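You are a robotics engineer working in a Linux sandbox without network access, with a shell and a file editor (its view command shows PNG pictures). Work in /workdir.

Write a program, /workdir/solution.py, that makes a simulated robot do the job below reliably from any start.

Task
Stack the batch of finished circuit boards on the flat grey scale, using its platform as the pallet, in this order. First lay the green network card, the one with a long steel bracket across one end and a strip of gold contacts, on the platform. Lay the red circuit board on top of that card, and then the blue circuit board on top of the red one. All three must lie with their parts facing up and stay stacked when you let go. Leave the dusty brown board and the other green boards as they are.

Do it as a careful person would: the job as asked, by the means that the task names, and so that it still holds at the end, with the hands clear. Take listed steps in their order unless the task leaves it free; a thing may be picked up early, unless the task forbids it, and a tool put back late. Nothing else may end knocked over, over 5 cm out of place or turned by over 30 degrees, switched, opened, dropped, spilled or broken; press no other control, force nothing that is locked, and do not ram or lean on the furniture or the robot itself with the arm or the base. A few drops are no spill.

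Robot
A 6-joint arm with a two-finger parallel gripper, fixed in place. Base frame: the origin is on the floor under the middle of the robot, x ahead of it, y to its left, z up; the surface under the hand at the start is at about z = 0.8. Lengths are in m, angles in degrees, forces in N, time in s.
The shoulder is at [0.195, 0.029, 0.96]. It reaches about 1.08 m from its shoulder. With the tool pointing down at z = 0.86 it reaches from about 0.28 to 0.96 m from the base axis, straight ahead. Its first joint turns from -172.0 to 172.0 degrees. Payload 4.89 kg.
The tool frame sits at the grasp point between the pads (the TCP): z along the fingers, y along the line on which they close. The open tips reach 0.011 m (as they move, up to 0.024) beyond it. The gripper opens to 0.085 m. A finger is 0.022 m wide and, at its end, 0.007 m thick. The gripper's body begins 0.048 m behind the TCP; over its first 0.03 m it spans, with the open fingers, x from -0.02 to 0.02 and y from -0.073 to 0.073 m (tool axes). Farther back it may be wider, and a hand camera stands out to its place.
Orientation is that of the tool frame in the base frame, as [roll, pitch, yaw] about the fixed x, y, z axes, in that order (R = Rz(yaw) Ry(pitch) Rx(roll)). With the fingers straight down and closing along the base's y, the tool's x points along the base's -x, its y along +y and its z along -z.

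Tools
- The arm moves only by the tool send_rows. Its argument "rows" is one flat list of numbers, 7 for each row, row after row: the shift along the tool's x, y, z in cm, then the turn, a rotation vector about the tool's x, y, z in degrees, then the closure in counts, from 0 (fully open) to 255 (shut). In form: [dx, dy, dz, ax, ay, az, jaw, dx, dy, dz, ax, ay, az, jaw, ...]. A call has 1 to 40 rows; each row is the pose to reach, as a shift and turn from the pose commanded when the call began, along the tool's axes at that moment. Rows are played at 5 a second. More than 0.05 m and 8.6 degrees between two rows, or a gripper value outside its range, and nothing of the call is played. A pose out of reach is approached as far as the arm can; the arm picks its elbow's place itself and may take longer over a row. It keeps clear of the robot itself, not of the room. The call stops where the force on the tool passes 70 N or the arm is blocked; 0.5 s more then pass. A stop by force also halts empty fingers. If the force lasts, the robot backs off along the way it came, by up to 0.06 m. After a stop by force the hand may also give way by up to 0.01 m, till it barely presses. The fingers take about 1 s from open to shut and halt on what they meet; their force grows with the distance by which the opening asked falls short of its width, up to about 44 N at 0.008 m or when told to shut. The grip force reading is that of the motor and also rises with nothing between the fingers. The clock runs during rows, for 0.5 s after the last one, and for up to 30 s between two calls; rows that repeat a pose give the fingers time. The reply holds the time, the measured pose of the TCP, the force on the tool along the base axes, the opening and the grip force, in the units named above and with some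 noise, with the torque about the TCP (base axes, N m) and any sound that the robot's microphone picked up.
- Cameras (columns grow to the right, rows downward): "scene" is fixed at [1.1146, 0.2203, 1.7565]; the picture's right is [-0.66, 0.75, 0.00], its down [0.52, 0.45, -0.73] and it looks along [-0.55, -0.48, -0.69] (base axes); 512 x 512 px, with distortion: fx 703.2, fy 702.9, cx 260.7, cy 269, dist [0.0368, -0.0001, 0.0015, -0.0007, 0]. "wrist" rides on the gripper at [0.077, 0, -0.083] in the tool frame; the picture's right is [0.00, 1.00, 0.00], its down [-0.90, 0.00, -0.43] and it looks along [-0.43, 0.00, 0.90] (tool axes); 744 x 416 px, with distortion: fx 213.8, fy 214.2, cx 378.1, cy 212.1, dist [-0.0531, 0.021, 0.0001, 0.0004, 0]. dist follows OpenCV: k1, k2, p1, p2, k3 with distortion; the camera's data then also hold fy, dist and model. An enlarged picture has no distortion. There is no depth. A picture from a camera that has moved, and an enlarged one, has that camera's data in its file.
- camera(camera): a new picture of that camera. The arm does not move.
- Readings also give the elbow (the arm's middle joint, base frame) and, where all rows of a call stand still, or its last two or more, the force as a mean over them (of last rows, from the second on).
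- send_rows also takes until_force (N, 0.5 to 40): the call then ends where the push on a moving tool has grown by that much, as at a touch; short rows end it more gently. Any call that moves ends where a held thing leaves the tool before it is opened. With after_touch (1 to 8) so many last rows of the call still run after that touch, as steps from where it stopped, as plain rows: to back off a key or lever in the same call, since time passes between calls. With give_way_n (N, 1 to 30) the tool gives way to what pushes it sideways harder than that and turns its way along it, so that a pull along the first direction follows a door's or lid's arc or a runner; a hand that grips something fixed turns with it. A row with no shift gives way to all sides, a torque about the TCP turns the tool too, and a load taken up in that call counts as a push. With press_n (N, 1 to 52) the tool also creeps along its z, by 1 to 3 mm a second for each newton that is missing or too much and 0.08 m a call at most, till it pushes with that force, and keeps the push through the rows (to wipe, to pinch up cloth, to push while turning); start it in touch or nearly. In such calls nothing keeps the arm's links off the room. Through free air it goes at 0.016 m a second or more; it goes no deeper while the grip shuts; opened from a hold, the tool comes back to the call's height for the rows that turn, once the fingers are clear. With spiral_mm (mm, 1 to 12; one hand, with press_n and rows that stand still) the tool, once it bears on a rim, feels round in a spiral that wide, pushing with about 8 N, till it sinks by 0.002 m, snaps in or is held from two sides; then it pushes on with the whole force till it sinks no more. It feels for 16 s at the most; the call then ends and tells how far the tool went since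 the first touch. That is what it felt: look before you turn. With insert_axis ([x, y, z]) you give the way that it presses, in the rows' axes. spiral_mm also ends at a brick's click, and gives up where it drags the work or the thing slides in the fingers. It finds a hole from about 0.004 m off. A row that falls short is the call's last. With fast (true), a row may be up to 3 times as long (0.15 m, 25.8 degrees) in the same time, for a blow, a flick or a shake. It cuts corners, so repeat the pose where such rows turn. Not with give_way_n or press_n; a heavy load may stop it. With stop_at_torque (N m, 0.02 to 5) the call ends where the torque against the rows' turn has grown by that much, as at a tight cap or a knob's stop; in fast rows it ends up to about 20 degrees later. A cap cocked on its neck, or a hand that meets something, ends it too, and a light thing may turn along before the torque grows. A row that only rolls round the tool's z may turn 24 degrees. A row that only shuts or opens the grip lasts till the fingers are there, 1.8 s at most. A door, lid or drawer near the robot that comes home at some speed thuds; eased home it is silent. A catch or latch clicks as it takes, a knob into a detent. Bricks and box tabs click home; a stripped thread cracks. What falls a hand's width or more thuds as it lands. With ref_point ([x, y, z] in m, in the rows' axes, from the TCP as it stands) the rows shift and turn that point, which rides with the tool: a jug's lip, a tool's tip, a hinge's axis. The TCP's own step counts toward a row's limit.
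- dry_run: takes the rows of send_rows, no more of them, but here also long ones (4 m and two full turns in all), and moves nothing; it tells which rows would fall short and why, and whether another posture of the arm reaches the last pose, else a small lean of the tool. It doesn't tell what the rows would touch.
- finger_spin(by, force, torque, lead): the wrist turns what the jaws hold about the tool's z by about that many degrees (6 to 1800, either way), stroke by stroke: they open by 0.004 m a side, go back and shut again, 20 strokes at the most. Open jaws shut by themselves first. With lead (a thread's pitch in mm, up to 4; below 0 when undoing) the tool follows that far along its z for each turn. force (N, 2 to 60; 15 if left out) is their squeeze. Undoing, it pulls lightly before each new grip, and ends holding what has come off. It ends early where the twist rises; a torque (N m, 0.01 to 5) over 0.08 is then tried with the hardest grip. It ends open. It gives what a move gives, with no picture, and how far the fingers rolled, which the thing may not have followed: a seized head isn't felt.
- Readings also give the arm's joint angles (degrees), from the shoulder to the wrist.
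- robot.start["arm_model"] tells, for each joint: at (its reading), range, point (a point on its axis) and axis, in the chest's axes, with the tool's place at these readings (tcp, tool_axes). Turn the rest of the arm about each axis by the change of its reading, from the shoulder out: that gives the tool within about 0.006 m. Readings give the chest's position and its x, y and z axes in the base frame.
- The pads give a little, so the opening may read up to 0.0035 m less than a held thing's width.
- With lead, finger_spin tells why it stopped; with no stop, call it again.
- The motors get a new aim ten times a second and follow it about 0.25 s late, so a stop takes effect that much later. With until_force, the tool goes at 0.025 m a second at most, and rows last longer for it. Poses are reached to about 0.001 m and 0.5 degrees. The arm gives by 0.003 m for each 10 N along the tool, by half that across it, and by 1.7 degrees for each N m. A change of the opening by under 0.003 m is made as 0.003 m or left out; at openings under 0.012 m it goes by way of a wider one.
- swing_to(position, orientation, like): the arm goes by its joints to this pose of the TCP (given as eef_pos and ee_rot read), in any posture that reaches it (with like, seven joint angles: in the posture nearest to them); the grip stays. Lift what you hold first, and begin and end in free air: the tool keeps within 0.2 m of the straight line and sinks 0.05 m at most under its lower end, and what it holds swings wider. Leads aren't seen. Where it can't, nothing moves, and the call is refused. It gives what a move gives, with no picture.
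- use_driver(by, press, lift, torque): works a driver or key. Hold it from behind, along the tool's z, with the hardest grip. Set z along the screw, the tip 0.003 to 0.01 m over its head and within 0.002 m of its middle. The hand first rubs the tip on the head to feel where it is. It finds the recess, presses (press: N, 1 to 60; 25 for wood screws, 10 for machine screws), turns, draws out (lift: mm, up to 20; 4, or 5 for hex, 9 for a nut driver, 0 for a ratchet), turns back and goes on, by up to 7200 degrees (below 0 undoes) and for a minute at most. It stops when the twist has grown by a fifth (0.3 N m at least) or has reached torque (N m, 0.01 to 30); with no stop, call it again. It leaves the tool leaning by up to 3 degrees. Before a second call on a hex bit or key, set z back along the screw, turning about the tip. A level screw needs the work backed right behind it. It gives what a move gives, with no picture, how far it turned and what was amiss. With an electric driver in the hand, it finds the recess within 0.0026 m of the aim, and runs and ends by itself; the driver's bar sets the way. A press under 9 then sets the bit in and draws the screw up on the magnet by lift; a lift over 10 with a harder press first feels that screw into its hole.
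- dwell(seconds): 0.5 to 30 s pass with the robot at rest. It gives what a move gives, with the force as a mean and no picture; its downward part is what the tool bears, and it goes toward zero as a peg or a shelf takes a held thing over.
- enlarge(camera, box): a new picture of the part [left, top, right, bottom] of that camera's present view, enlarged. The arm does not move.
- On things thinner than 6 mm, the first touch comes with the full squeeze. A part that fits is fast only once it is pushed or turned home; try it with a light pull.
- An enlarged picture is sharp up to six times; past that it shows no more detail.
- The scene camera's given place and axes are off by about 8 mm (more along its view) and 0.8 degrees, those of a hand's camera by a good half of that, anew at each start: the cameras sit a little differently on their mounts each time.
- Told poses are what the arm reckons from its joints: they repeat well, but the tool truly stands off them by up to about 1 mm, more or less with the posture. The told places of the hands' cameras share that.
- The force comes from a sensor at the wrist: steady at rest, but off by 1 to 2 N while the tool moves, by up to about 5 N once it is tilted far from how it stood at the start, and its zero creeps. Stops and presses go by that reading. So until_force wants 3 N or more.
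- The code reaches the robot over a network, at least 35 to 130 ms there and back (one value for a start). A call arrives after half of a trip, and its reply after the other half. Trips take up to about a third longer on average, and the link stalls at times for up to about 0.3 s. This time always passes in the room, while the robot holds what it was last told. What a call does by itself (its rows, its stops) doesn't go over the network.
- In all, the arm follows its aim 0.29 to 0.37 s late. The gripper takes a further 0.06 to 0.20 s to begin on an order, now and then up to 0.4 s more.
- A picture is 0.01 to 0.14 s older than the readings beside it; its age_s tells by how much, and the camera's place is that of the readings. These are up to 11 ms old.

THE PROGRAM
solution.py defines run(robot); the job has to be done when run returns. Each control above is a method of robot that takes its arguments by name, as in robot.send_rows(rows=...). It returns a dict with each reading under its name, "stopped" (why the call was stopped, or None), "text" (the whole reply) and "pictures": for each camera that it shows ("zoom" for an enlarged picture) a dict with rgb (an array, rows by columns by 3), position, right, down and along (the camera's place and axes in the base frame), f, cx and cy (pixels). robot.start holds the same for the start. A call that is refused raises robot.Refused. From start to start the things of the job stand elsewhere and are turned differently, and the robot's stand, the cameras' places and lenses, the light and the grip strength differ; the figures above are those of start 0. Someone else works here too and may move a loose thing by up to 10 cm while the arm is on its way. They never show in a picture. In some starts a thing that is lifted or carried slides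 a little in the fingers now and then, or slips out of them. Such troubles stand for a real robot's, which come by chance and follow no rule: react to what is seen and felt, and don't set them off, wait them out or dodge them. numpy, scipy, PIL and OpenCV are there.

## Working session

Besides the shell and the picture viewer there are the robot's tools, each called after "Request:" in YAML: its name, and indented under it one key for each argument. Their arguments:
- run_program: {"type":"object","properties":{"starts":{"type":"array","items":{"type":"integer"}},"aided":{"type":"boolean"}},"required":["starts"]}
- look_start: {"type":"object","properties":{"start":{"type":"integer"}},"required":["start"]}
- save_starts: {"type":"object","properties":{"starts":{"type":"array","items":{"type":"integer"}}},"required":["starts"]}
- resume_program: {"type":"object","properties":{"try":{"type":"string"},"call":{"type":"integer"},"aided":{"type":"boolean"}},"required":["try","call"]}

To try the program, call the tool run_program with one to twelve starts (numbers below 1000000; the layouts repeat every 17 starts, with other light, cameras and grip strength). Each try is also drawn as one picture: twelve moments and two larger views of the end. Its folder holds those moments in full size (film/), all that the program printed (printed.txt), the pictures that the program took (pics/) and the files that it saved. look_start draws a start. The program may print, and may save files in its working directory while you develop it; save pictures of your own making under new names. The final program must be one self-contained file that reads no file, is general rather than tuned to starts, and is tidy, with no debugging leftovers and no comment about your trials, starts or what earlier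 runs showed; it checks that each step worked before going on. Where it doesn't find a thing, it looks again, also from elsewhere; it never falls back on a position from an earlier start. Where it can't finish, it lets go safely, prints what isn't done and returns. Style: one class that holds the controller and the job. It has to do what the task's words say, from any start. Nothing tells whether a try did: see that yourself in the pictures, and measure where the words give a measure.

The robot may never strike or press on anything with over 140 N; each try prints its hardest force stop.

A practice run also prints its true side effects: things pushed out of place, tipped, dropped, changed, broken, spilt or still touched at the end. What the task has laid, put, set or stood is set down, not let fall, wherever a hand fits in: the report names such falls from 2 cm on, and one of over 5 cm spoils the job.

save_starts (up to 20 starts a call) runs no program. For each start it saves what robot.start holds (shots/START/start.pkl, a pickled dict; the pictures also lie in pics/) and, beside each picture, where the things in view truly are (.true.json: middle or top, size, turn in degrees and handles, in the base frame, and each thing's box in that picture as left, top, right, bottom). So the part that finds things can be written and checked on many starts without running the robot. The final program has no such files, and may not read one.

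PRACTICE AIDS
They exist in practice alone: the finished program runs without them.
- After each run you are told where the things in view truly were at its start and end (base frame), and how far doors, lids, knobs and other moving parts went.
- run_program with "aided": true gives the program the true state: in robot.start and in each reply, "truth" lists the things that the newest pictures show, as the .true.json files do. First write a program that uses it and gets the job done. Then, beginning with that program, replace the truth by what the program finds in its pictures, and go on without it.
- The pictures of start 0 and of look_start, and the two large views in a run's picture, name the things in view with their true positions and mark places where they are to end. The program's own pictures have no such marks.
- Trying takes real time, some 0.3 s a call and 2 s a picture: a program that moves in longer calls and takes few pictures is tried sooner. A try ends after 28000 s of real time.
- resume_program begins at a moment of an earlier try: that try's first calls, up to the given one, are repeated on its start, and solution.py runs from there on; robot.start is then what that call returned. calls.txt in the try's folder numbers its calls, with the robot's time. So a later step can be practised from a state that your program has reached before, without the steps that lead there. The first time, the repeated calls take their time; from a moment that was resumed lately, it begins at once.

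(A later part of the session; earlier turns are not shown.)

View /workdir/runs/029_start138/film.png

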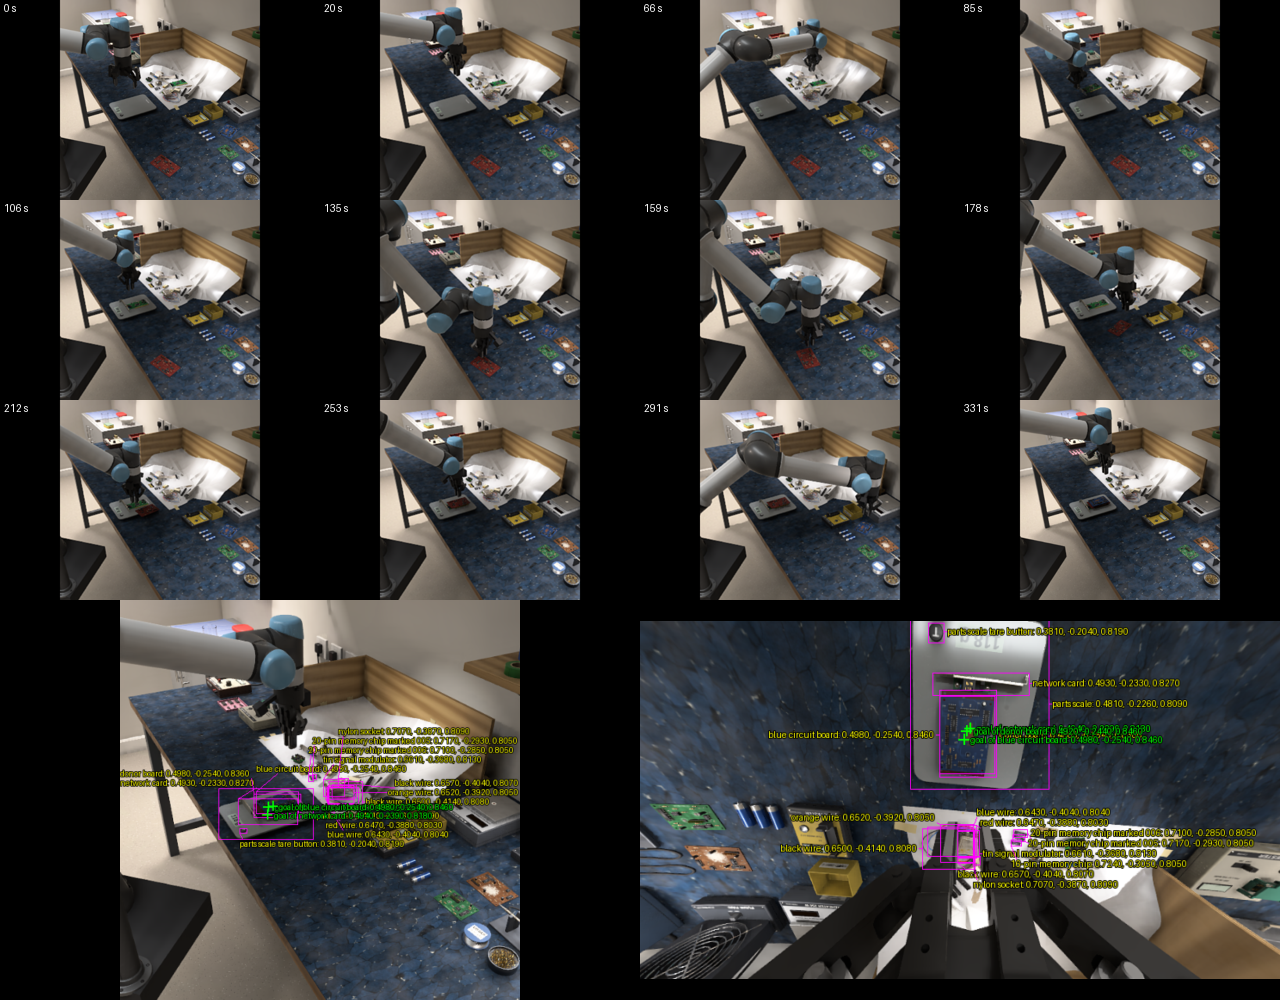

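```bash
cd /workdir && sed -n '/c96 /,/c127 /p' runs/029_start138/log.txt | cut -c1-150; diff dev/job_v1.py dev/job.py
```

```text
204.4 c96    rows 9 z878.2 F -0.5 gap 0.0 e commanded pose is now the measured one   
204.4 c96 >> The red board slipped out of the fingers.
207.3 c98    rows 2 z889.9 F -0.75 gap 0.0148    
207.3 c98 find red board
212.4 c100    match red  v100 1 -0.00 1.00 (500.0 -257.2 813.0 y-48.0 t4.5) 
212.4 c100    match red  v100 4 0.82 0.94 (461.8 -315.2 819.9 y-38.0 t1.4) 
216.9 c102    match red  v102 1 0.79 1.00 (461.8 -315.2 819.7 y-37.3 t0.7) 
216.9 c102 pick_up red board
223.2 c105    rows 7 z857.0 F -0.4 gap 0.0148    
223.2 c106    match red  v106 1 0.62 0.59 (461.9 -315.4 819.8 y-37.9 t0.8) 
227.7 c108    rows 7 z845.2 F 1.87 gap 0.0148 row's line, as far along as the tool got   
230.7 c110    rows 2 z846.2 F 1.16 gap 0.0055    
230.7 c111    match red  v111 1 0.57 0.60 (462.8 -319.6 819.2 y-47.5 t0.4) 
230.7 c111 haul (456.3 -374.6 860.6 y134.9 t0.0)
230.7 c111    route [[462, -319, 870], [461, -329, 870], [460, -340, 870], [459, -351, 870], [457, -362, 870], [456, -374, 865]]
233.2 c113    match red  v113 1 0.55 0.60 (461.9 -319.0 870.2 y-47.5 t1.5) 
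233.2 c113    hand change [-0.1 -0.4 -0.6] [1.2 1.1 0.1]
240.8 c116    match red  v116 1 0.79 0.60 (458.0 -374.1 868.4 y132.2 t9.9) 
240.8 c116    hand change [ 0.1 -1.5  1.6] [ 8.5  1.4 -2.7]
240.8 c116    match netw v116 1 0.81 1.00 (494.0 -232.7 823.7 y-43.6 t2.9) 
240.8 c116 set_down (499.5 -252.2 835.6 y134.9 t0.0)
243.9 c118    match red  v118 1 0.79 0.61 (499.9 -252.3 850.6 y135.5 t3.2) 
243.9 c118    hand change [-0.6 -0.7 -2.3] [-3.2 -1.   0.5]
245.7 c120    match red  v120 1 0.80 0.61 (499.7 -251.7 842.6 y135.3 t6.2) 
245.7 c120    hand change [ 0.6 -0.   0.5] [-0.5  0.  -0. ]
249.6 c122    rows 21 z861.0 F -0.2 gap 0.0055 row's line, as far along as the tool got   
251.1 c123    rows 2 z861.3 F -0.46 gap 0.0148    
252.9 c124 find red board
254.6 c126    match red  v126 1 0.84 1.00 (499.0 -252.1 833.1 y135.5 t1.2) 
254.6 c126 >> The red board lies on the network card.
254.6 c126 find blue board
254.6 c126    match blue v3 3 0.16 1.00 (156.1 -456.6 800.5 y-27.2 t0.7) 
254.6 c126    match blue v5 3 0.72 1.00 (429.7 -741.9 804.1 y157.9 t1.0) 
254.6 c126    match blue v7 3 0.69 1.00 (429.5 -741.8 803.3 y158.1 t0.5) 
254.6 c126    match blue v9 3 0.14 1.00 (662.8 -143.7 801.9 y-54.3 t2.5) 
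254.6 c126    match blue v11 3 0.14 1.00 (488.0 -438.8 802.7 y-66.0 t2.0) 
254.6 c126    match blue v13 3 0.23 0.74 (154.8 -457.0 800.6 y-22.2 t3.2) 
274.5 c128    match blue v128 1 0.81 1.00 (430.1 -742.2 803.1 y158.0 t1.1) 
274.5 c128 pick_up blue board
280.3 c131    rows 7 z841.3 F -0.53 gap 0.0148    
280.3 c132    match blue v132 1 0.10 0.65 (430.6 -740.9 802.9 y156.5 t0.0) 
282.6 c133 find blue board
284.1 c135    match blue v135 1 0.09 1.00 (430.0 -742.2 807.6 y150.2 t4.4) 
284.1 c135    match blue v135 4 0.82 1.00 (451.0 -720.5 803.3 y158.2 t0.9) 
288.8 c137    match blue v137 1 0.81 1.00 (451.2 -720.5 802.8 y158.2 t1.2) 
288.8 c137 pick_up blue board
294.6 c140    rows 7 z840.7 F -0.43 gap 0.0148    
294.6 c141    match blue v141 1 0.80 0.66 (451.1 -720.0 802.5 y158.4 t0.4) 
298.2 c143    rows 9 z828.6 F -0.6 gap 0.0148 row's line, as far along as the tool got   
301.3 c145    rows 2 z828.5 F -0.8 gap 0.0044    
301.3 c146    match blue v146 1 0.81 0.58 (451.7 -718.2 802.0 y159.2 t0.2) 
301.3 c146 haul (445.4 -370.3 867.8 y135.5 t0.0)
301.3 c146    route [[451, -718, 870], [347, -767, 846], [256, -685, 846], [280, -569, 830], [360, -450, 830], [445, -370, 839]]
303.7 c148    match blue v148 1 0.80 0.58 (452.1 -718.1 871.4 y159.0 t0.9) 
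303.7 c148    hand change [-0.2 -0.1 -0.4] [-0.8  0.4 -0.2]
315.0 c152    match blue v152 1 0.84 0.58 (445.6 -369.6 870.4 y134.6 t0.4) 
315.0 c152    hand change [0.9 0.2 0.9] [ 0.9 -0.4 -0.6]
315.0 c152    match red  v152 1 0.80 1.00 (499.2 -251.7 833.1 y135.1 t1.3) 
315.0 c152 set_down (499.0 -252.1 842.8 y135.5 t0.0)
318.0 c154    match blue v154 1 0.84 0.59 (499.2 -251.3 858.9 y133.0 t1.1) 
318.0 c154    hand change [-0.  -0.9 -0.6] [-0.3  1.  -2.5]
319.6 c156    match blue v156 1 0.84 0.59 (498.9 -251.9 849.4 y135.4 t0.9) 
319.6 c156    hand change [-0.3 -0.   0.2] [-0.1  0.1  0. ]
323.2 c158    rows 21 z869.1 F 0.4 gap 0.0044 row's line, as far along as the tool got   
324.7 c159    rows 2 z869.2 F -0.1 gap 0.0148    
326.5 c160 find blue board
328.2 c162    match blue v162 1 0.82 1.00 (498.9 -252.1 843.9 y135.7 t0.5) 
328.2 c162 >> The blue board lies on the red board.
330.5 c163 cpu 89
15a16
> PATIENCE = 3                   # how many misses it takes to give up on one way of pinching a board
199,200c200,201
<         """The part to pinch; after three misses, the next one on the board's list."""
<         return board['grips'][self.misses[board['name']] // 3 % len(board['grips'])]
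---
>         """The part to pinch; after some misses, or one blocked approach, the next one on the board's list."""
>         return board['grips'][self.misses[board['name']] // PATIENCE % len(board['grips'])]
221a223
>             self.misses[board['name']] += PATIENCE - 1
240c242
<             where = self.confirm(board, where) if abs(self.gap - width) < 1.6 else None
---
>             where = self.confirm(board, where) if abs(self.gap - width) < min(1.6, 0.6 * width) else None
251c253
<         if self.gap < self.pinched - 2:
---
>         if self.gap < self.pinched / 2:
369c371,375
<         return min(self.seats(self.held), key=lambda seat: abs(self.swing(self.tool_for(seat))))
---
>         """The seat that takes the least turning, of those that leave the last joint well inside its range."""
>         def cost(seat):
>             swing = self.swing(self.tool_for(seat))
>             return abs(swing - self.swing(self.tool)) + 10 * max(0, abs(swing) - 140)
>         return min(self.seats(self.held), key=cost)
```

```bash
cd /workdir && sed -i 's/10 \* max(0, abs(swing) - 140)/10 * max(0, abs(swing) - 125)/' dev/job.py && dev/build final && cp solution.py dev/final_v2.py && grep -n "125)" solution.py && awk 'length>120' solution.py | wc -l
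```

```text
909:            return abs(swing - self.swing(self.tool)) + 10 * max(0, abs(swing) - 125)
927:        stands = [pose(hand @ (-35, side, 25)) @ goal for side in (-125, 125)]
0
```

Request:
run_program:
  starts: [144,145,146,147,148,149,150,151,152,153,154,155]

```text
start 144: the program ran to its end; ended at 211 s after 94 calls; force stops 0; side effects: none; picture: runs/030_start144/film.png
truly, at the start (base frame, m): network card middle [0.82, -0.385, 0.811], turned -137.0 degrees; parts scale pan top [0.494, -0.239, 0.818], turned -135.0 degrees; donor board middle [0.252, -0.402, 0.805], turned -158.0 degrees; blue circuit board middle [0.607, -0.569, 0.805], turned 146.0 degrees; parts scale middle [0.481, -0.226, 0.809], turned -135.0 degrees; tin signal modulator middle [0.661, -0.368, 0.813], turned -143.0 degrees; parts scale tare button middle [0.381, -0.204, 0.819], slid to -0.0 (shut 0.0, open 0.002); red wire middle [0.646, -0.388, 0.803]; orange wire middle [0.652, -0.392, 0.805]; blue wire middle [0.643, -0.404, 0.804]; black wire middle [0.657, -0.405, 0.807]; black wire middle [0.65, -0.414, 0.808]; 20-pin memory chip marked 006 middle [0.71, -0.285, 0.805], turned -147.0 degrees; 20-pin memory chip marked 005 middle [0.717, -0.293, 0.805], turned -157.0 degrees; 16-pin memory chip middle [0.724, -0.306, 0.805], turned -143.0 degrees; nylon socket middle [0.707, -0.387, 0.809], turned -133.0 degrees
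truly, at the end (base frame, m): network card middle [0.493, -0.234, 0.827], turned -136.0 degrees; parts scale pan top [0.494, -0.239, 0.818], turned -135.0 degrees; donor board middle [0.499, -0.254, 0.836], turned -45.0 degrees; blue circuit board middle [0.497, -0.257, 0.846], turned 134.0 degrees; parts scale middle [0.481, -0.226, 0.809], turned -135.0 degrees; tin signal modulator middle [0.661, -0.368, 0.813], turned -143.0 degrees; red wire middle [0.646, -0.388, 0.803]; orange wire middle [0.652, -0.392, 0.805]; blue wire middle [0.643, -0.404, 0.804]; parts scale tare button middle [0.381, -0.204, 0.819], slid to -0.0 (shut 0.0, open 0.002); black wire middle [0.657, -0.405, 0.807]; black wire middle [0.65, -0.414, 0.808]; 20-pin memory chip marked 006 middle [0.71, -0.285, 0.805], turned -147.0 degrees; 20-pin memory chip marked 005 middle [0.717, -0.293, 0.805], turned -157.0 degrees; 16-pin memory chip middle [0.724, -0.306, 0.805], turned -143.0 degrees; nylon socket middle [0.707, -0.387, 0.809], turned -133.0 degrees
truly, parts that move: parts scale tare button slides from 0 (shut) to 2 (open) mm: -0 at the start, -0 to -0 on the way, -0 at the end; cell tester load key slides from 0 (shut) to 2 (open) mm: -0 at the start, -0 to -0 on the way, -0 at the end; cell contact slider slides from 0 (shut) to 7 (open) mm: 0 at the start, 0 to 0 on the way, 0 at the end; board preheater power switch slides from 0 (shut) to 12 (open) mm: 0 at the start, 0 to 0 on the way, 0 at the end; sprung cell contact slides from 0 (shut) to 4 (open) mm: -0 at the start, -0 to -0 on the way, -0 at the end
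The network card lies on the scale.
The red board lies on the network card.
The blue board lies on the red board.

start 145: the program ran to its end; ended at 284 s after 147 calls; force stops 0; side effects: none; picture: runs/030_start145/film.png
truly, at the start (base frame, m): network card middle [0.82, -0.314, 0.811], turned -137.0 degrees; parts scale pan top [0.494, -0.168, 0.818], turned -135.0 degrees; donor board middle [0.282, -0.452, 0.805], turned 9.0 degrees; blue circuit board middle [0.435, -0.668, 0.805], turned -135.0 degrees; cell contact slider middle [0.453, -0.466, 0.839], slid to 0.0 (shut 0.0, open 0.007); parts scale tare button middle [0.381, -0.134, 0.819], slid to -0.0 (shut 0.0, open 0.002); cell tester load key middle [0.431, -0.514, 0.828], slid to -0.0 (shut 0.0, open 0.002); cell tester middle [0.456, -0.506, 0.821], turned -135.0 degrees; aa battery middle [0.377, -0.556, 0.807], turned -45.0 degrees; parts scale middle [0.481, -0.156, 0.809], turned -135.0 degrees; aa battery middle [0.358, -0.576, 0.807], turned -45.0 degrees; aa battery middle [0.338, -0.596, 0.807], turned -45.0 degrees; blue wire middle [0.643, -0.333, 0.804]; used cell box middle [0.543, -0.583, 0.821], turned -135.0 degrees; red wire middle [0.646, -0.317, 0.803]; black wire middle [0.65, -0.344, 0.808]
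truly, at the end (base frame, m): network card middle [0.493, -0.163, 0.827], turned -136.0 degrees; parts scale pan top [0.494, -0.168, 0.818], turned -135.0 degrees; donor board middle [0.498, -0.184, 0.836], turned -46.0 degrees; blue circuit board middle [0.499, -0.185, 0.846], turned 135.0 degrees; parts scale middle [0.481, -0.156, 0.809], turned -135.0 degrees; tin signal modulator middle [0.661, -0.297, 0.813], turned -143.0 degrees; red wire middle [0.646, -0.317, 0.803]; orange wire middle [0.652, -0.322, 0.805]; parts scale tare button middle [0.381, -0.134, 0.819], slid to -0.0 (shut 0.0, open 0.002); blue wire middle [0.643, -0.333, 0.804]; black wire middle [0.657, -0.334, 0.807]; black wire middle [0.65, -0.344, 0.808]; 20-pin memory chip marked 006 middle [0.71, -0.214, 0.805], turned -147.0 degrees; 20-pin memory chip marked 005 middle [0.717, -0.223, 0.805], turned -157.0 degrees; 16-pin memory chip middle [0.724, -0.235, 0.805], turned -143.0 degrees; nylon socket middle [0.707, -0.316, 0.809], turned -133.0 degrees
truly, parts that move: cell contact slider slides from 0 (shut) to 7 (open) mm: 0 at the start, 0 to 0 on the way, 0 at the end; parts scale tare button slides from 0 (shut) to 2 (open) mm: -0 at the start, -0 to -0 on the way, -0 at the end; cell tester load key slides from 0 (shut) to 2 (open) mm: -0 at the start, -0 to -0 on the way, -0 at the end; fan rotor turns from 0 (shut) to 360 (open) degrees: -0 at the start, -0 to -0 on the way, -0 at the end; fume fan power switch slides from 0 (shut) to 12 (open) mm: 0 at the start, 0 to 0 on the way, 0 at the end; board preheater power switch slides from 0 (shut) to 12 (open) mm: 0 at the start, 0 to 0 on the way, 0 at the end; sprung cell contact slides from 0 (shut) to 4 (open) mm: -0 at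 the start, -0 to -0 on the way, -0 at the end
The network card lies on the scale.
The red board slipped out of the fingers.
The red board slipped out of the fingers.
The red board lies on the network card.
The blue board slipped out of the fingers.
The blue board lies on the red board.

start 146: the program ran to its end; ended at 224 s after 95 calls; force stops 0; side effects: none; picture: runs/030_start146/film.png
truly, at the start (base frame, m): network card middle [0.855, -0.35, 0.811], turned -137.0 degrees; parts scale pan top [0.529, -0.204, 0.818], turned -135.0 degrees; donor board middle [0.156, -0.431, 0.805], turned -89.0 degrees; blue circuit board middle [0.452, -0.66, 0.805], turned 42.0 degrees; parts scale middle [0.516, -0.191, 0.809], turned -135.0 degrees; parts scale tare button middle [0.417, -0.169, 0.819], slid to -0.0 (shut 0.0, open 0.002); edge connector adapter middle [0.779, -0.211, 0.804], turned -140.0 degrees; 20-pin memory chip marked 006 middle [0.746, -0.25, 0.805], turned -147.0 degrees; jumper board middle [0.837, -0.177, 0.811], turned -118.0 degrees; 20-pin memory chip marked 005 middle [0.752, -0.258, 0.805], turned -157.0 degrees; 16-pin memory chip middle [0.76, -0.27, 0.805], turned -143.0 degrees; clear relay middle [0.806, -0.251, 0.812], turned -128.0 degrees; tin signal modulator middle [0.697, -0.333, 0.813], turned -143.0 degrees; slot cover middle [0.756, -0.3, 0.805], turned -104.0 degrees; nylon plug middle [0.787, -0.299, 0.808], turned -111.0 degrees; red wire middle [0.682, -0.352, 0.803]
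truly, at the end (base frame, m): network card middle [0.529, -0.199, 0.827], turned -135.0 degrees; parts scale pan top [0.529, -0.204, 0.818], turned -135.0 degrees; donor board middle [0.534, -0.219, 0.836], turned -44.0 degrees; blue circuit board middle [0.533, -0.221, 0.846], turned 136.0 degrees; parts scale middle [0.516, -0.191, 0.809], turned -135.0 degrees; tin signal modulator middle [0.697, -0.333, 0.813], turned -143.0 degrees; red wire middle [0.682, -0.352, 0.803]; orange wire middle [0.688, -0.357, 0.805]; blue wire middle [0.679, -0.368, 0.804]; parts scale tare button middle [0.417, -0.169, 0.819], slid to -0.0 (shut 0.0, open 0.002); black wire middle [0.692, -0.369, 0.807]; black wire middle [0.685, -0.379, 0.808]; 20-pin memory chip marked 006 middle [0.746, -0.25, 0.805], turned -147.0 degrees; 20-pin memory chip marked 005 middle [0.752, -0.258, 0.805], turned -157.0 degrees; 16-pin memory chip middle [0.76, -0.27, 0.805], turned -143.0 degrees; nylon socket middle [0.742, -0.351, 0.809], turned -133.0 degrees
truly, parts that move: parts scale tare button slides from 0 (shut) to 2 (open) mm: -0 at the start, -0 to -0 on the way, -0 at the end; cell tester load key slides from 0 (shut) to 2 (open) mm: -0 at the start, -0 to -0 on the way, -0 at the end; cell contact slider slides from 0 (shut) to 7 (open) mm: 0 at the start, 0 to 0 on the way, 0 at the end; fan rotor turns from 0 (shut) to 360 (open) degrees: -0 at the start, -0 to -0 on the way, -0 at the end; board preheater power switch slides from 0 (shut) to 12 (open) mm: 0 at the start, 0 to 0 on the way, 0 at the end; sprung cell contact slides from 0 (shut) to 4 (open) mm: -0 at the start, -0 to -0 on the way, -0 at the end; fume fan power switch slides from 0 (shut) to 12 (open) mm: 0 at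 the start, 0 to 0 on the way, 0 at the end
The network card lies on the scale.
The red board lies on the network card.
The blue board lies on the red board.

start 147: the program ran to its end; ended at 262 s after 124 calls; force stops 0; side effects: none; picture: runs/030_start147/film.png
truly, at the start (base frame, m): network card middle [0.855, -0.42, 0.811], turned -137.0 degrees; parts scale pan top [0.529, -0.274, 0.818], turned -135.0 degrees; donor board middle [0.192, -0.606, 0.805], turned 113.0 degrees; blue circuit board middle [0.468, -0.731, 0.805], turned 137.0 degrees; aa battery middle [0.373, -0.702, 0.807], turned -45.0 degrees; aa battery middle [0.393, -0.682, 0.807], turned -45.0 degrees; aa battery middle [0.413, -0.662, 0.807], turned -45.0 degrees; cell contact slider middle [0.489, -0.572, 0.839], slid to 0.0 (shut 0.0, open 0.007); cell tester load key middle [0.466, -0.62, 0.828], slid to -0.0 (shut 0.0, open 0.002)
truly, at the end (base frame, m): network card middle [0.528, -0.269, 0.827], turned -136.0 degrees; parts scale pan top [0.529, -0.274, 0.818], turned -135.0 degrees; donor board middle [0.532, -0.29, 0.836], turned -45.0 degrees; blue circuit board middle [0.531, -0.293, 0.846], turned 135.0 degrees; parts scale middle [0.516, -0.262, 0.809], turned -135.0 degrees; tin signal modulator middle [0.697, -0.403, 0.813], turned -143.0 degrees; red wire middle [0.682, -0.423, 0.803]; parts scale tare button middle [0.416, -0.24, 0.819], slid to -0.0 (shut 0.0, open 0.002); orange wire middle [0.687, -0.428, 0.805]; blue wire middle [0.679, -0.439, 0.804]; black wire middle [0.692, -0.44, 0.807]; black wire middle [0.685, -0.45, 0.808]; 20-pin memory chip marked 006 middle [0.746, -0.32, 0.805], turned -147.0 degrees; 20-pin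 memory chip marked 005 middle [0.752, -0.329, 0.805], turned -157.0 degrees; 16-pin memory chip middle [0.76, -0.341, 0.805], turned -143.0 degrees; nylon socket middle [0.742, -0.422, 0.809], turned -133.0 degrees
truly, parts that move: cell contact slider slides from 0 (shut) to 7 (open) mm: 0 at the start, 0 to 0 on the way, 0 at the end; cell tester load key slides from 0 (shut) to 2 (open) mm: -0 at the start, -0 to -0 on the way, -0 at the end; parts scale tare button slides from 0 (shut) to 2 (open) mm: -0 at the start, -0 to -0 on the way, -0 at the end; board preheater power switch slides from 0 (shut) to 12 (open) mm: 0 at the start, 0 to 0 on the way, 0 at the end; sprung cell contact slides from 0 (shut) to 4 (open) mm: -0 at the start, -0 to -0 on the way, -0 at the end; fume fan power switch slides from 0 (shut) to 12 (open) mm: 0 at the start, 0 to 0 on the way, 0 at the end
The network card lies on the scale.
The red board lies on the network card.
The blue board lies on the red board.

start 148: the program ran to its end; ended at 224 s after 96 calls; force stops 0; side effects: none; picture: runs/030_start148/film.png
truly, at the start (base frame, m): network card middle [0.749, -0.385, 0.811], turned -137.0 degrees; parts scale pan top [0.423, -0.239, 0.818], turned -135.0 degrees; donor board middle [0.262, -0.484, 0.805], turned -156.0 degrees; blue circuit board middle [0.364, -0.739, 0.805], turned -135.0 degrees; jumper board middle [0.731, -0.212, 0.811], turned -118.0 degrees; edge connector adapter middle [0.673, -0.246, 0.804], turned -140.0 degrees; 20-pin memory chip marked 006 middle [0.64, -0.285, 0.805], turned -147.0 degrees; clear relay middle [0.7, -0.287, 0.812], turned -128.0 degrees; printer port bracket middle [0.781, -0.247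, 0.813], turned -127.0 degrees; 20-pin memory chip marked 005 middle [0.646, -0.293, 0.805], turned -157.0 degrees; 16-pin memory chip middle [0.654, -0.305, 0.805], turned -143.0 degrees; ribbon cable middle [0.801, -0.286, 0.818], its own corners [[0.801, -0.236, 0.807], [0.782, -0.264, 0.806], [0.816, -0.374, 0.804], [0.847, -0.36, 0.805]], 73% lying open; parts scale middle [0.41, -0.226, 0.809], turned -135.0 degrees; nylon plug middle [0.681, -0.334, 0.808], turned -111.0 degrees; slot cover middle [0.65, -0.335, 0.805], turned -104.0 degrees; chip tester power switch middle [0.962, 0.019, 0.845], slid to 0.0 (shut 0.0, open 0.012)
truly, at the end (base frame, m): network card middle [0.423, -0.233, 0.827], turned -135.0 degrees; parts scale pan top [0.423, -0.239, 0.818], turned -135.0 degrees; donor board middle [0.428, -0.254, 0.836], turned -45.0 degrees; blue circuit board middle [0.426, -0.257, 0.846], turned 134.0 degrees; parts scale middle [0.41, -0.226, 0.809], turned -135.0 degrees; tin signal modulator middle [0.591, -0.368, 0.813], turned -143.0 degrees; red wire middle [0.576, -0.388, 0.803]; orange wire middle [0.582, -0.392, 0.805]; parts scale tare button middle [0.31, -0.204, 0.819], slid to -0.0 (shut 0.0, open 0.002); blue wire middle [0.573, -0.404, 0.804]; black wire middle [0.586, -0.404, 0.807]; black wire middle [0.579, -0.414, 0.808]; 20-pin memory chip marked 006 middle [0.64, -0.285, 0.805], turned -147.0 degrees; 20-pin memory chip marked 005 middle [0.646, -0.293, 0.805], turned -157.0 degrees; 16-pin memory chip middle [0.654, -0.305, 0.805], turned -143.0 degrees; nylon socket middle [0.636, -0.387, 0.809], turned -133.0 degrees
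truly, parts that move: chip tester power switch slides from 0 (shut) to 12 (open) mm: 0 at the start, 0 to 0 on the way, 0 at the end; cell contact slider slides from 0 (shut) to 7 (open) mm: 0 at the start, 0 to 0 on the way, 0 at the end; cell tester load key slides from 0 (shut) to 2 (open) mm: -0 at the start, -0 to -0 on the way, -0 at the end; parts scale tare button slides from 0 (shut) to 2 (open) mm: -0 at the start, -0 to -0 on the way, -0 at the end; board preheater power switch slides from 0 (shut) to 12 (open) mm: 0 at the start, 0 to 0 on the way, 0 at the end; sprung cell contact slides from 0 (shut) to 4 (open) mm: -0 at the start, -0 to -0 on the way, -0 at the end; fume fan power switch slides from 0 (shut) to 12 (open) mm: 0 at the start, 0 to 0 on the way, 0 at the end
The network card lies on the scale.
The red board lies on the network card.
The blue board lies on the red board.

start 149: the program ran to its end; ended at 252 s after 111 calls; force stops 0; side effects: none; picture: runs/030_start149/film.png
truly, at the start (base frame, m): network card middle [0.785, -0.42, 0.811], turned -137.0 degrees; parts scale pan top [0.458, -0.274, 0.818], turned -135.0 degrees; donor board middle [0.183, -0.493, 0.805], turned 113.0 degrees; blue circuit board middle [0.4, -0.774, 0.805], turned -135.0 degrees; parts scale tare button middle [0.346, -0.24, 0.819], slid to -0.0 (shut 0.0, open 0.002); cell contact slider middle [0.418, -0.572, 0.839], slid to 0.0 (shut 0.0, open 0.007); cell tester load key middle [0.395, -0.62, 0.828], slid to -0.0 (shut 0.0, open 0.002); parts scale middle [0.445, -0.262, 0.809], turned -135.0 degrees; aa battery middle [0.342, -0.662, 0.807], turned -45.0 degrees; cell tester middle [0.421, -0.612, 0.821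], turned -135.0 degrees; aa battery middle [0.322, -0.682, 0.807], turned -45.0 degrees; aa battery middle [0.302, -0.702, 0.807], turned -45.0 degrees
truly, at the end (base frame, m): network card middle [0.457, -0.269, 0.827], turned -136.0 degrees; parts scale pan top [0.458, -0.274, 0.818], turned -135.0 degrees; donor board middle [0.462, -0.29, 0.836], turned -45.0 degrees; blue circuit board middle [0.462, -0.291, 0.846], turned 133.0 degrees; parts scale middle [0.445, -0.262, 0.809], turned -135.0 degrees; tin signal modulator middle [0.626, -0.403, 0.813], turned -143.0 degrees; red wire middle [0.611, -0.423, 0.803]; parts scale tare button middle [0.346, -0.24, 0.819], slid to -0.0 (shut 0.0, open 0.002); orange wire middle [0.617, -0.428, 0.805]; blue wire middle [0.608, -0.439, 0.804]; black wire middle [0.622, -0.44, 0.807]; black wire middle [0.614, -0.45, 0.808]; 20-pin memory chip marked 006 middle [0.675, -0.32, 0.805], turned -147.0 degrees; 20-pin memory chip marked 005 middle [0.682, -0.329, 0.805], turned -157.0 degrees; 16-pin memory chip middle [0.689, -0.341, 0.805], turned -143.0 degrees; nylon socket middle [0.671, -0.422, 0.809], turned -133.0 degrees
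truly, parts that move: parts scale tare button slides from 0 (shut) to 2 (open) mm: -0 at the start, -0 to -0 on the way, -0 at the end; cell contact slider slides from 0 (shut) to 7 (open) mm: 0 at the start, 0 to 0 on the way, 0 at the end; cell tester load key slides from 0 (shut) to 2 (open) mm: -0 at the start, -0 to -0 on the way, -0 at the end; board preheater power switch slides from 0 (shut) to 12 (open) mm: 0 at the start, 0 to 0 on the way, 0 at the end; sprung cell contact slides from 0 (shut) to 4 (open) mm: -0 at the start, -0 to -0 on the way, -0 at the end; fume fan power switch slides from 0 (shut) to 12 (open) mm: 0 at the start, 0 to 0 on the way, 0 at the end
The network card slipped out of the fingers.
The network card lies on the scale.
The red board lies on the network card.
The blue board lies on the red board.

start 150: the program ran to its end; ended at 210 s after 94 calls; force stops 0; side effects: none; picture: runs/030_start150/film.png
truly, at the start (base frame, m): network card middle [0.785, -0.42, 0.811], turned -137.0 degrees; parts scale pan top [0.458, -0.274, 0.818], turned -135.0 degrees; donor board middle [0.326, -0.354, 0.805], turned -51.0 degrees; blue circuit board middle [0.4, -0.774, 0.805], turned -135.0 degrees; parts scale tare button middle [0.346, -0.24, 0.819], slid to -0.0 (shut 0.0, open 0.002); parts scale middle [0.446, -0.262, 0.809], turned -135.0 degrees; cell contact slider middle [0.418, -0.572, 0.839], slid to 0.0 (shut 0.0, open 0.007); cell tester load key middle [0.395, -0.62, 0.828], slid to -0.0 (shut 0.0, open 0.002); cell tester middle [0.421, -0.612, 0.821], turned -135.0 degrees; red wire middle [0.611, -0.423, 0.803]; tin signal modulator middle [0.626, -0.403, 0.813], turned -143.0 degrees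; blue wire middle [0.608, -0.439, 0.804]; orange wire middle [0.617, -0.428, 0.805]; black wire middle [0.614, -0.45, 0.808]; black wire middle [0.622, -0.44, 0.807]; aa battery middle [0.342, -0.662, 0.807], turned -45.0 degrees
truly, at the end (base frame, m): network card middle [0.458, -0.269, 0.827], turned -135.0 degrees; parts scale pan top [0.458, -0.274, 0.818], turned -135.0 degrees; donor board middle [0.464, -0.289, 0.836], turned -45.0 degrees; blue circuit board middle [0.463, -0.289, 0.846], turned 135.0 degrees; parts scale middle [0.446, -0.262, 0.809], turned -135.0 degrees; tin signal modulator middle [0.626, -0.403, 0.813], turned -143.0 degrees; red wire middle [0.611, -0.423, 0.803]; orange wire middle [0.617, -0.428, 0.805]; parts scale tare button middle [0.346, -0.24, 0.819], slid to -0.0 (shut 0.0, open 0.002); blue wire middle [0.608, -0.439, 0.804]; black wire middle [0.622, -0.44, 0.807]; black wire middle [0.614, -0.45, 0.808]; 20-pin memory chip marked 006 middle [0.675, -0.32, 0.805], turned -147.0 degrees; 20-pin memory chip marked 005 middle [0.682, -0.329, 0.805], turned -157.0 degrees; 16-pin memory chip middle [0.689, -0.341, 0.805], turned -143.0 degrees; nylon socket middle [0.671, -0.422, 0.809], turned -133.0 degrees
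truly, parts that move: parts scale tare button slides from 0 (shut) to 2 (open) mm: -0 at the start, -0 to -0 on the way, -0 at the end; cell contact slider slides from 0 (shut) to 7 (open) mm: 0 at the start, 0 to 0 on the way, 0 at the end; cell tester load key slides from 0 (shut) to 2 (open) mm: -0 at the start, -0 to -0 on the way, -0 at the end; board preheater power switch slides from 0 (shut) to 12 (open) mm: 0 at the start, 0 to 0 on the way, 0 at the end; sprung cell contact slides from 0 (shut) to 4 (open) mm: -0 at the start, -0 to -0 on the way, -0 at the end; fume fan power switch slides from 0 (shut) to 12 (open) mm: 0 at the start, 0 to 0 on the way, 0 at the end
The network card lies on the scale.
The red board lies on the network card.
The blue board lies on the red board.

start 151: the program ran to its end; ended at 251 s after 114 calls; force stops 0; side effects: none; picture: runs/030_start151/film.png
truly, at the start (base frame, m): network card middle [0.82, -0.385, 0.811], turned -137.0 degrees; parts scale pan top [0.494, -0.239, 0.818], turned -135.0 degrees; donor board middle [0.166, -0.581, 0.805], turned 155.0 degrees; blue circuit board middle [0.42, -0.723, 0.805], turned 59.0 degrees; solder reel middle [0.184, -0.799, 0.812], turned -127.0 degrees; brass tip cleaner middle [0.136, -0.85, 0.81], turned -135.0 degrees; board with two cracked joints middle [0.279, -0.753, 0.805], turned -131.0 degrees; aa battery middle [0.338, -0.667, 0.807], turned -45.0 degrees; aa battery middle [0.358, -0.647, 0.807], turned -45.0 degrees; aa battery middle [0.377, -0.627, 0.807], turned -45.0 degrees; soldering iron middle [0.192, -0.904, 0.842], turned -135.0 degrees; iron stand middle [0.198, -0.898, 0.825], turned -135.0 degrees; cell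 tester load key middle [0.431, -0.585, 0.828], slid to -0.0 (shut 0.0, open 0.002)
truly, at the end (base frame, m): network card middle [0.493, -0.233, 0.827], turned -136.0 degrees; parts scale pan top [0.494, -0.239, 0.818], turned -135.0 degrees; donor board middle [0.497, -0.254, 0.836], turned -45.0 degrees; blue circuit board middle [0.497, -0.254, 0.846], turned 134.0 degrees; parts scale middle [0.481, -0.226, 0.809], turned -135.0 degrees; tin signal modulator middle [0.661, -0.368, 0.813], turned -143.0 degrees; red wire middle [0.646, -0.388, 0.803]; parts scale tare button middle [0.381, -0.204, 0.819], slid to -0.0 (shut 0.0, open 0.002); orange wire middle [0.652, -0.392, 0.805]; blue wire middle [0.643, -0.404, 0.804]; black wire middle [0.657, -0.405, 0.807]; black wire middle [0.65, -0.414, 0.808]; 20-pin memory chip marked 006 middle [0.71, -0.285, 0.805], turned -147.0 degrees; 20-pin memory chip marked 005 middle [0.717, -0.293, 0.805], turned -157.0 degrees; 16-pin memory chip middle [0.724, -0.305, 0.805], turned -141.0 degrees; nylon socket middle [0.707, -0.387, 0.809], turned -133.0 degrees
truly, parts that move: cell tester load key slides from 0 (shut) to 2 (open) mm: -0 at the start, -0 to -0 on the way, -0 at the end; cell contact slider slides from 0 (shut) to 7 (open) mm: 0 at the start, 0 to 0 on the way, 0 at the end; parts scale tare button slides from 0 (shut) to 2 (open) mm: -0 at the start, -0 to -0 on the way, -0 at the end; board preheater power switch slides from 0 (shut) to 12 (open) mm: 0 at the start, 0 to 0 on the way, 0 at the end; sprung cell contact slides from 0 (shut) to 4 (open) mm: -0 at the start, -0 to -0 on the way, -0 at the end; fume fan power switch slides from 0 (shut) to 12 (open) mm: 0 at the start, 0 to 0 on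 the way, 0 at the end; fan rotor turns from 0 (shut) to 360 (open) degrees: -0 at the start, -0 to -0 on the way, -0 at the end
The network card slipped out of the fingers.
The network card lies on the scale.
The red board lies on the network card.
The blue board lies on the red board.

start 152: the program ran to its end; ended at 236 s after 97 calls; force stops 0; side effects: none; picture: runs/030_start152/film.png
truly, at the start (base frame, m): network card middle [0.82, -0.385, 0.811], turned -137.0 degrees; parts scale pan top [0.494, -0.239, 0.818], turned -135.0 degrees; donor board middle [0.384, -0.408, 0.805], turned 121.0 degrees; blue circuit board middle [0.412, -0.726, 0.805], turned -36.0 degrees; parts scale middle [0.481, -0.226, 0.809], turned -135.0 degrees; parts scale tare button middle [0.381, -0.204, 0.819], slid to -0.0 (shut 0.0, open 0.002); edge connector adapter middle [0.743, -0.246, 0.804], turned -140.0 degrees; jumper board middle [0.802, -0.212, 0.811], turned -118.0 degrees; 20-pin memory chip marked 006 middle [0.71, -0.285, 0.805], turned -147.0 degrees; 20-pin memory chip marked 005 middle [0.717, -0.293, 0.805], turned -157.0 degrees; 16-pin memory chip middle [0.724, -0.306, 0.805], turned -143.0 degrees; clear relay middle [0.771, -0.287, 0.812], turned -128.0 degrees; slot cover middle [0.72, -0.336, 0.805], turned -104.0 degrees; tin signal modulator middle [0.661, -0.368, 0.813], turned -143.0 degrees; nylon plug middle [0.752, -0.334, 0.808], turned -111.0 degrees; printer port bracket middle [0.852, -0.247, 0.813], turned -127.0 degrees
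truly, at the end (base frame, m): network card middle [0.493, -0.234, 0.827], turned -135.0 degrees; parts scale pan top [0.494, -0.239, 0.818], turned -135.0 degrees; donor board middle [0.499, -0.254, 0.836], turned -45.0 degrees; blue circuit board middle [0.499, -0.255, 0.846], turned 135.0 degrees; parts scale middle [0.481, -0.226, 0.809], turned -135.0 degrees; tin signal modulator middle [0.661, -0.368, 0.813], turned -143.0 degrees; red wire middle [0.646, -0.388, 0.803]; orange wire middle [0.652, -0.392, 0.805]; blue wire middle [0.643, -0.404, 0.804]; parts scale tare button middle [0.381, -0.204, 0.819], slid to -0.0 (shut 0.0, open 0.002); black wire middle [0.657, -0.405, 0.807]; black wire middle [0.65, -0.414, 0.808]; 20-pin memory chip marked 006 middle [0.71, -0.285, 0.805], turned -147.0 degrees; 20-pin memory chip marked 005 middle [0.717, -0.293, 0.805], turned -157.0 degrees; 16-pin memory chip middle [0.724, -0.306, 0.805], turned -143.0 degrees; nylon socket middle [0.707, -0.387, 0.809], turned -133.0 degrees
truly, parts that move: parts scale tare button slides from 0 (shut) to 2 (open) mm: -0 at the start, -0 to -0 on the way, -0 at the end; cell tester load key slides from 0 (shut) to 2 (open) mm: -0 at the start, -0 to -0 on the way, -0 at the end; cell contact slider slides from 0 (shut) to 7 (open) mm: 0 at the start, 0 to 0 on the way, 0 at the end; board preheater power switch slides from 0 (shut) to 12 (open) mm: 0 at the start, 0 to 0 on the way, 0 at the end; fan rotor turns from 0 (shut) to 360 (open) degrees: -0 at the start, -0 to -0 on the way, -0 at the end; sprung cell contact slides from 0 (shut) to 4 (open) mm: -0 at the start, -0 to -0 on the way, -0 at the end; fume fan power switch slides from 0 (shut) to 12 (open) mm: 0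 at the start, 0 to 0 on the way, 0 at the end
The network card lies on the scale.
The red board lies on the network card.
The blue board lies on the red board.

start 153: the program ran to its end; ended at 230 s after 104 calls; force stops 0; side effects: none; picture: runs/030_start153/film.png
truly, at the start (base frame, m): network card middle [0.82, -0.385, 0.811], turned -137.0 degrees; parts scale pan top [0.494, -0.239, 0.818], turned -135.0 degrees; donor board middle [0.178, -0.592, 0.805], turned 75.0 degrees; blue circuit board middle [0.447, -0.721, 0.805], turned 131.0 degrees; parts scale middle [0.481, -0.226, 0.809], turned -135.0 degrees; parts scale tare button middle [0.381, -0.204, 0.819], slid to -0.0 (shut 0.0, open 0.002); tin signal modulator middle [0.661, -0.368, 0.813], turned -143.0 degrees; red wire middle [0.647, -0.388, 0.803]; blue wire middle [0.643, -0.404, 0.804]; orange wire middle [0.652, -0.392, 0.805]; black wire middle [0.65, -0.414, 0.808]; black wire middle [0.657, -0.404, 0.807]; cell contact slider middle [0.453, -0.537, 0.839], slid to 0.0 (shut 0.0, open 0.007); 20-pin memory chip marked 006 middle [0.71, -0.285, 0.805], turned -147.0 degrees; nylon socket middle [0.707, -0.387, 0.809], turned -133.0 degrees; 20-pin memory chip marked 005 middle [0.717, -0.293, 0.805], turned -157.0 degrees
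truly, at the end (base frame, m): network card middle [0.493, -0.233, 0.827], turned -135.0 degrees; parts scale pan top [0.494, -0.239, 0.818], turned -135.0 degrees; donor board middle [0.499, -0.254, 0.836], turned -45.0 degrees; blue circuit board middle [0.499, -0.254, 0.846], turned 135.0 degrees; parts scale middle [0.481, -0.226, 0.809], turned -135.0 degrees; tin signal modulator middle [0.661, -0.368, 0.813], turned -143.0 degrees; red wire middle [0.647, -0.388, 0.803]; orange wire middle [0.652, -0.392, 0.805]; blue wire middle [0.643, -0.404, 0.804]; parts scale tare button middle [0.381, -0.204, 0.819], slid to -0.0 (shut 0.0, open 0.002); black wire middle [0.657, -0.404, 0.807]; black wire middle [0.65, -0.414, 0.808]; 20-pin memory chip marked 006 middle [0.71, -0.285, 0.805], turned -147.0 degrees; 20-pin memory chip marked 005 middle [0.717, -0.293, 0.805], turned -157.0 degrees; 16-pin memory chip middle [0.724, -0.305, 0.805], turned -143.0 degrees; nylon socket middle [0.707, -0.387, 0.809], turned -133.0 degrees
truly, parts that move: parts scale tare button slides from 0 (shut) to 2 (open) mm: -0 at the start, -0 to -0 on the way, -0 at the end; cell contact slider slides from 0 (shut) to 7 (open) mm: 0 at the start, 0 to 0 on the way, 0 at the end; cell tester load key slides from 0 (shut) to 2 (open) mm: -0 at the start, -0 to -0 on the way, -0 at the end; board preheater power switch slides from 0 (shut) to 12 (open) mm: 0 at the start, 0 to 0 on the way, 0 at the end; fan rotor turns from 0 (shut) to 360 (open) degrees: -0 at the start, -0 to -0 on the way, -0 at the end; sprung cell contact slides from 0 (shut) to 4 (open) mm: -0 at the start, -0 to -0 on the way, -0 at the end; fume fan power switch slides from 0 (shut) to 12 (open) mm: 0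 at the start, 0 to 0 on the way, 0 at the end
The network card lies on the scale.
The red board lies on the network card.
The blue board lies on the red board.

start 154: the program ran to its end; ended at 248 s after 114 calls; force stops 0; side effects: none; picture: runs/030_start154/film.png
truly, at the start (base frame, m): network card middle [0.785, -0.42, 0.811], turned -137.0 degrees; parts scale pan top [0.458, -0.274, 0.818], turned -135.0 degrees; donor board middle [0.173, -0.436, 0.805], turned 49.0 degrees; blue circuit board middle [0.407, -0.75, 0.805], turned 141.0 degrees; parts scale middle [0.445, -0.262, 0.809], turned -135.0 degrees; parts scale tare button middle [0.346, -0.24, 0.819], slid to -0.0 (shut 0.0, open 0.002); tin signal modulator middle [0.626, -0.403, 0.813], turned -143.0 degrees; 20-pin memory chip marked 006 middle [0.675, -0.32, 0.805], turned -147.0 degrees; red wire middle [0.611, -0.423, 0.803]; 20-pin memory chip marked 005 middle [0.682, -0.329, 0.805], turned -157.0 degrees; orange wire middle [0.617, -0.428, 0.805]; blue wire middle [0.608, -0.439, 0.804]; 16-pin memory chip middle [0.689, -0.341, 0.805], turned -143.0 degrees; black wire middle [0.622, -0.44, 0.807]; edge connector adapter middle [0.708, -0.281, 0.804], turned -140.0 degrees; black wire middle [0.614, -0.45, 0.808]
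truly, at the end (base frame, m): network card middle [0.458, -0.269, 0.827], turned -135.0 degrees; parts scale pan top [0.458, -0.274, 0.818], turned -135.0 degrees; donor board middle [0.464, -0.289, 0.836], turned -44.0 degrees; blue circuit board middle [0.464, -0.289, 0.846], turned 136.0 degrees; parts scale middle [0.445, -0.262, 0.809], turned -135.0 degrees; tin signal modulator middle [0.626, -0.403, 0.813], turned -143.0 degrees; red wire middle [0.611, -0.423, 0.803]; orange wire middle [0.617, -0.428, 0.805]; blue wire middle [0.608, -0.439, 0.804]; parts scale tare button middle [0.346, -0.24, 0.819], slid to -0.0 (shut 0.0, open 0.002); black wire middle [0.622, -0.44, 0.807]; black wire middle [0.614, -0.45, 0.808]; 20-pin memory chip marked 006 middle [0.675, -0.32, 0.805], turned -147.0 degrees; 20-pin memory chip marked 005 middle [0.682, -0.329, 0.805], turned -157.0 degrees; 16-pin memory chip middle [0.689, -0.341, 0.805], turned -143.0 degrees; nylon socket middle [0.671, -0.422, 0.809], turned -133.0 degrees
truly, parts that move: parts scale tare button slides from 0 (shut) to 2 (open) mm: -0 at the start, -0 to -0 on the way, -0 at the end; cell contact slider slides from 0 (shut) to 7 (open) mm: 0 at the start, 0 to 0 on the way, 0 at the end; cell tester load key slides from 0 (shut) to 2 (open) mm: -0 at the start, -0 to -0 on the way, -0 at the end; board preheater power switch slides from 0 (shut) to 12 (open) mm: 0 at the start, 0 to 0 on the way, 0 at the end; sprung cell contact slides from 0 (shut) to 4 (open) mm: -0 at the start, -0 to -0 on the way, -0 at the end; fume fan power switch slides from 0 (shut) to 12 (open) mm: 0 at the start, 0 to 0 on the way, 0 at the end
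The network card lies on the scale.
The red board lies on the network card.
The blue board slipped out of the fingers.
The blue board lies on the red board.

start 155: the program ran to its end; ended at 331 s after 173 calls; force stops 0; side effects: none; picture: runs/030_start155/film.png
truly, at the start (base frame, m): network card middle [0.82, -0.385, 0.811], turned -137.0 degrees; parts scale pan top [0.494, -0.239, 0.818], turned -135.0 degrees; donor board middle [0.126, -0.508, 0.805], turned 63.0 degrees; blue circuit board middle [0.428, -0.745, 0.805], turned 158.0 degrees; cell contact slider middle [0.453, -0.537, 0.839], slid to 0.0 (shut 0.0, open 0.007); cell tester load key middle [0.431, -0.585, 0.828], slid to -0.0 (shut 0.0, open 0.002); cell tester middle [0.456, -0.576, 0.821], turned -135.0 degrees; aa battery middle [0.377, -0.627, 0.807], turned -45.0 degrees; aa battery middle [0.358, -0.647, 0.807], turned -45.0 degrees; aa battery middle [0.338, -0.667, 0.807], turned -45.0 degrees; used cell box middle [0.543, -0.653, 0.821], turned -135.0 degrees; board with two cracked joints middle [0.279, -0.753, 0.805], turned -131.0 degrees; board preheater power switch middle [0.614, -0.724, 0.851], slid to 0.0 (shut 0.0, open 0.012); brown circuit board middle [0.354, -0.827, 0.805], turned -135.0 degrees; solder reel middle [0.184, -0.799, 0.812], turned -127.0 degrees; black wire middle [0.65, -0.414, 0.808]
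truly, at the end (base frame, m): network card middle [0.493, -0.233, 0.827], turned -136.0 degrees; parts scale pan top [0.494, -0.239, 0.818], turned -135.0 degrees; donor board middle [0.498, -0.254, 0.836], turned -45.0 degrees; blue circuit board middle [0.498, -0.255, 0.846], turned 135.0 degrees; parts scale middle [0.481, -0.226, 0.809], turned -135.0 degrees; tin signal modulator middle [0.661, -0.368, 0.813], turned -143.0 degrees; red wire middle [0.647, -0.388, 0.803]; orange wire middle [0.652, -0.392, 0.805]; parts scale tare button middle [0.381, -0.204, 0.819], slid to -0.0 (shut 0.0, open 0.002); blue wire middle [0.643, -0.404, 0.804]; black wire middle [0.657, -0.404, 0.807]; black wire middle [0.65, -0.414, 0.808]; 20-pin memory chip marked 006 middle [0.71, -0.285, 0.805], turned -147.0 degrees; 20-pin memory chip marked 005 middle [0.717, -0.293, 0.805], turned -157.0 degrees; 16-pin memory chip middle [0.724, -0.305, 0.805], turned -143.0 degrees; nylon socket middle [0.707, -0.387, 0.809], turned -133.0 degrees
truly, parts that move: cell contact slider slides from 0 (shut) to 7 (open) mm: 0 at the start, 0 to 0 on the way, 0 at the end; cell tester load key slides from 0 (shut) to 2 (open) mm: -0 at the start, -0 to -0 on the way, -0 at the end; board preheater power switch slides from 0 (shut) to 12 (open) mm: 0 at the start, 0 to 0 on the way, 0 at the end; parts scale tare button slides from 0 (shut) to 2 (open) mm: -0 at the start, -0 to -0 on the way, -0 at the end; fan rotor turns from 0 (shut) to 360 (open) degrees: -0 at the start, -0 to -0 on the way, -0 at the end; sprung cell contact slides from 0 (shut) to 4 (open) mm: -0 at the start, -0 to -0 on the way, -0 at the end; fume fan power switch slides from 0 (shut) to 12 (open) mm: 0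 at the start, 0 to 0 on the way, 0 at the end
The network card slipped out of the fingers.
The network card lies on the scale.
The red board slipped out of the fingers.
The red board slipped out of the fingers.
The red board lies on the network card.
The blue board slipped out of the fingers.
The blue board slipped out of the fingers.
The blue board lies on the red board.
```

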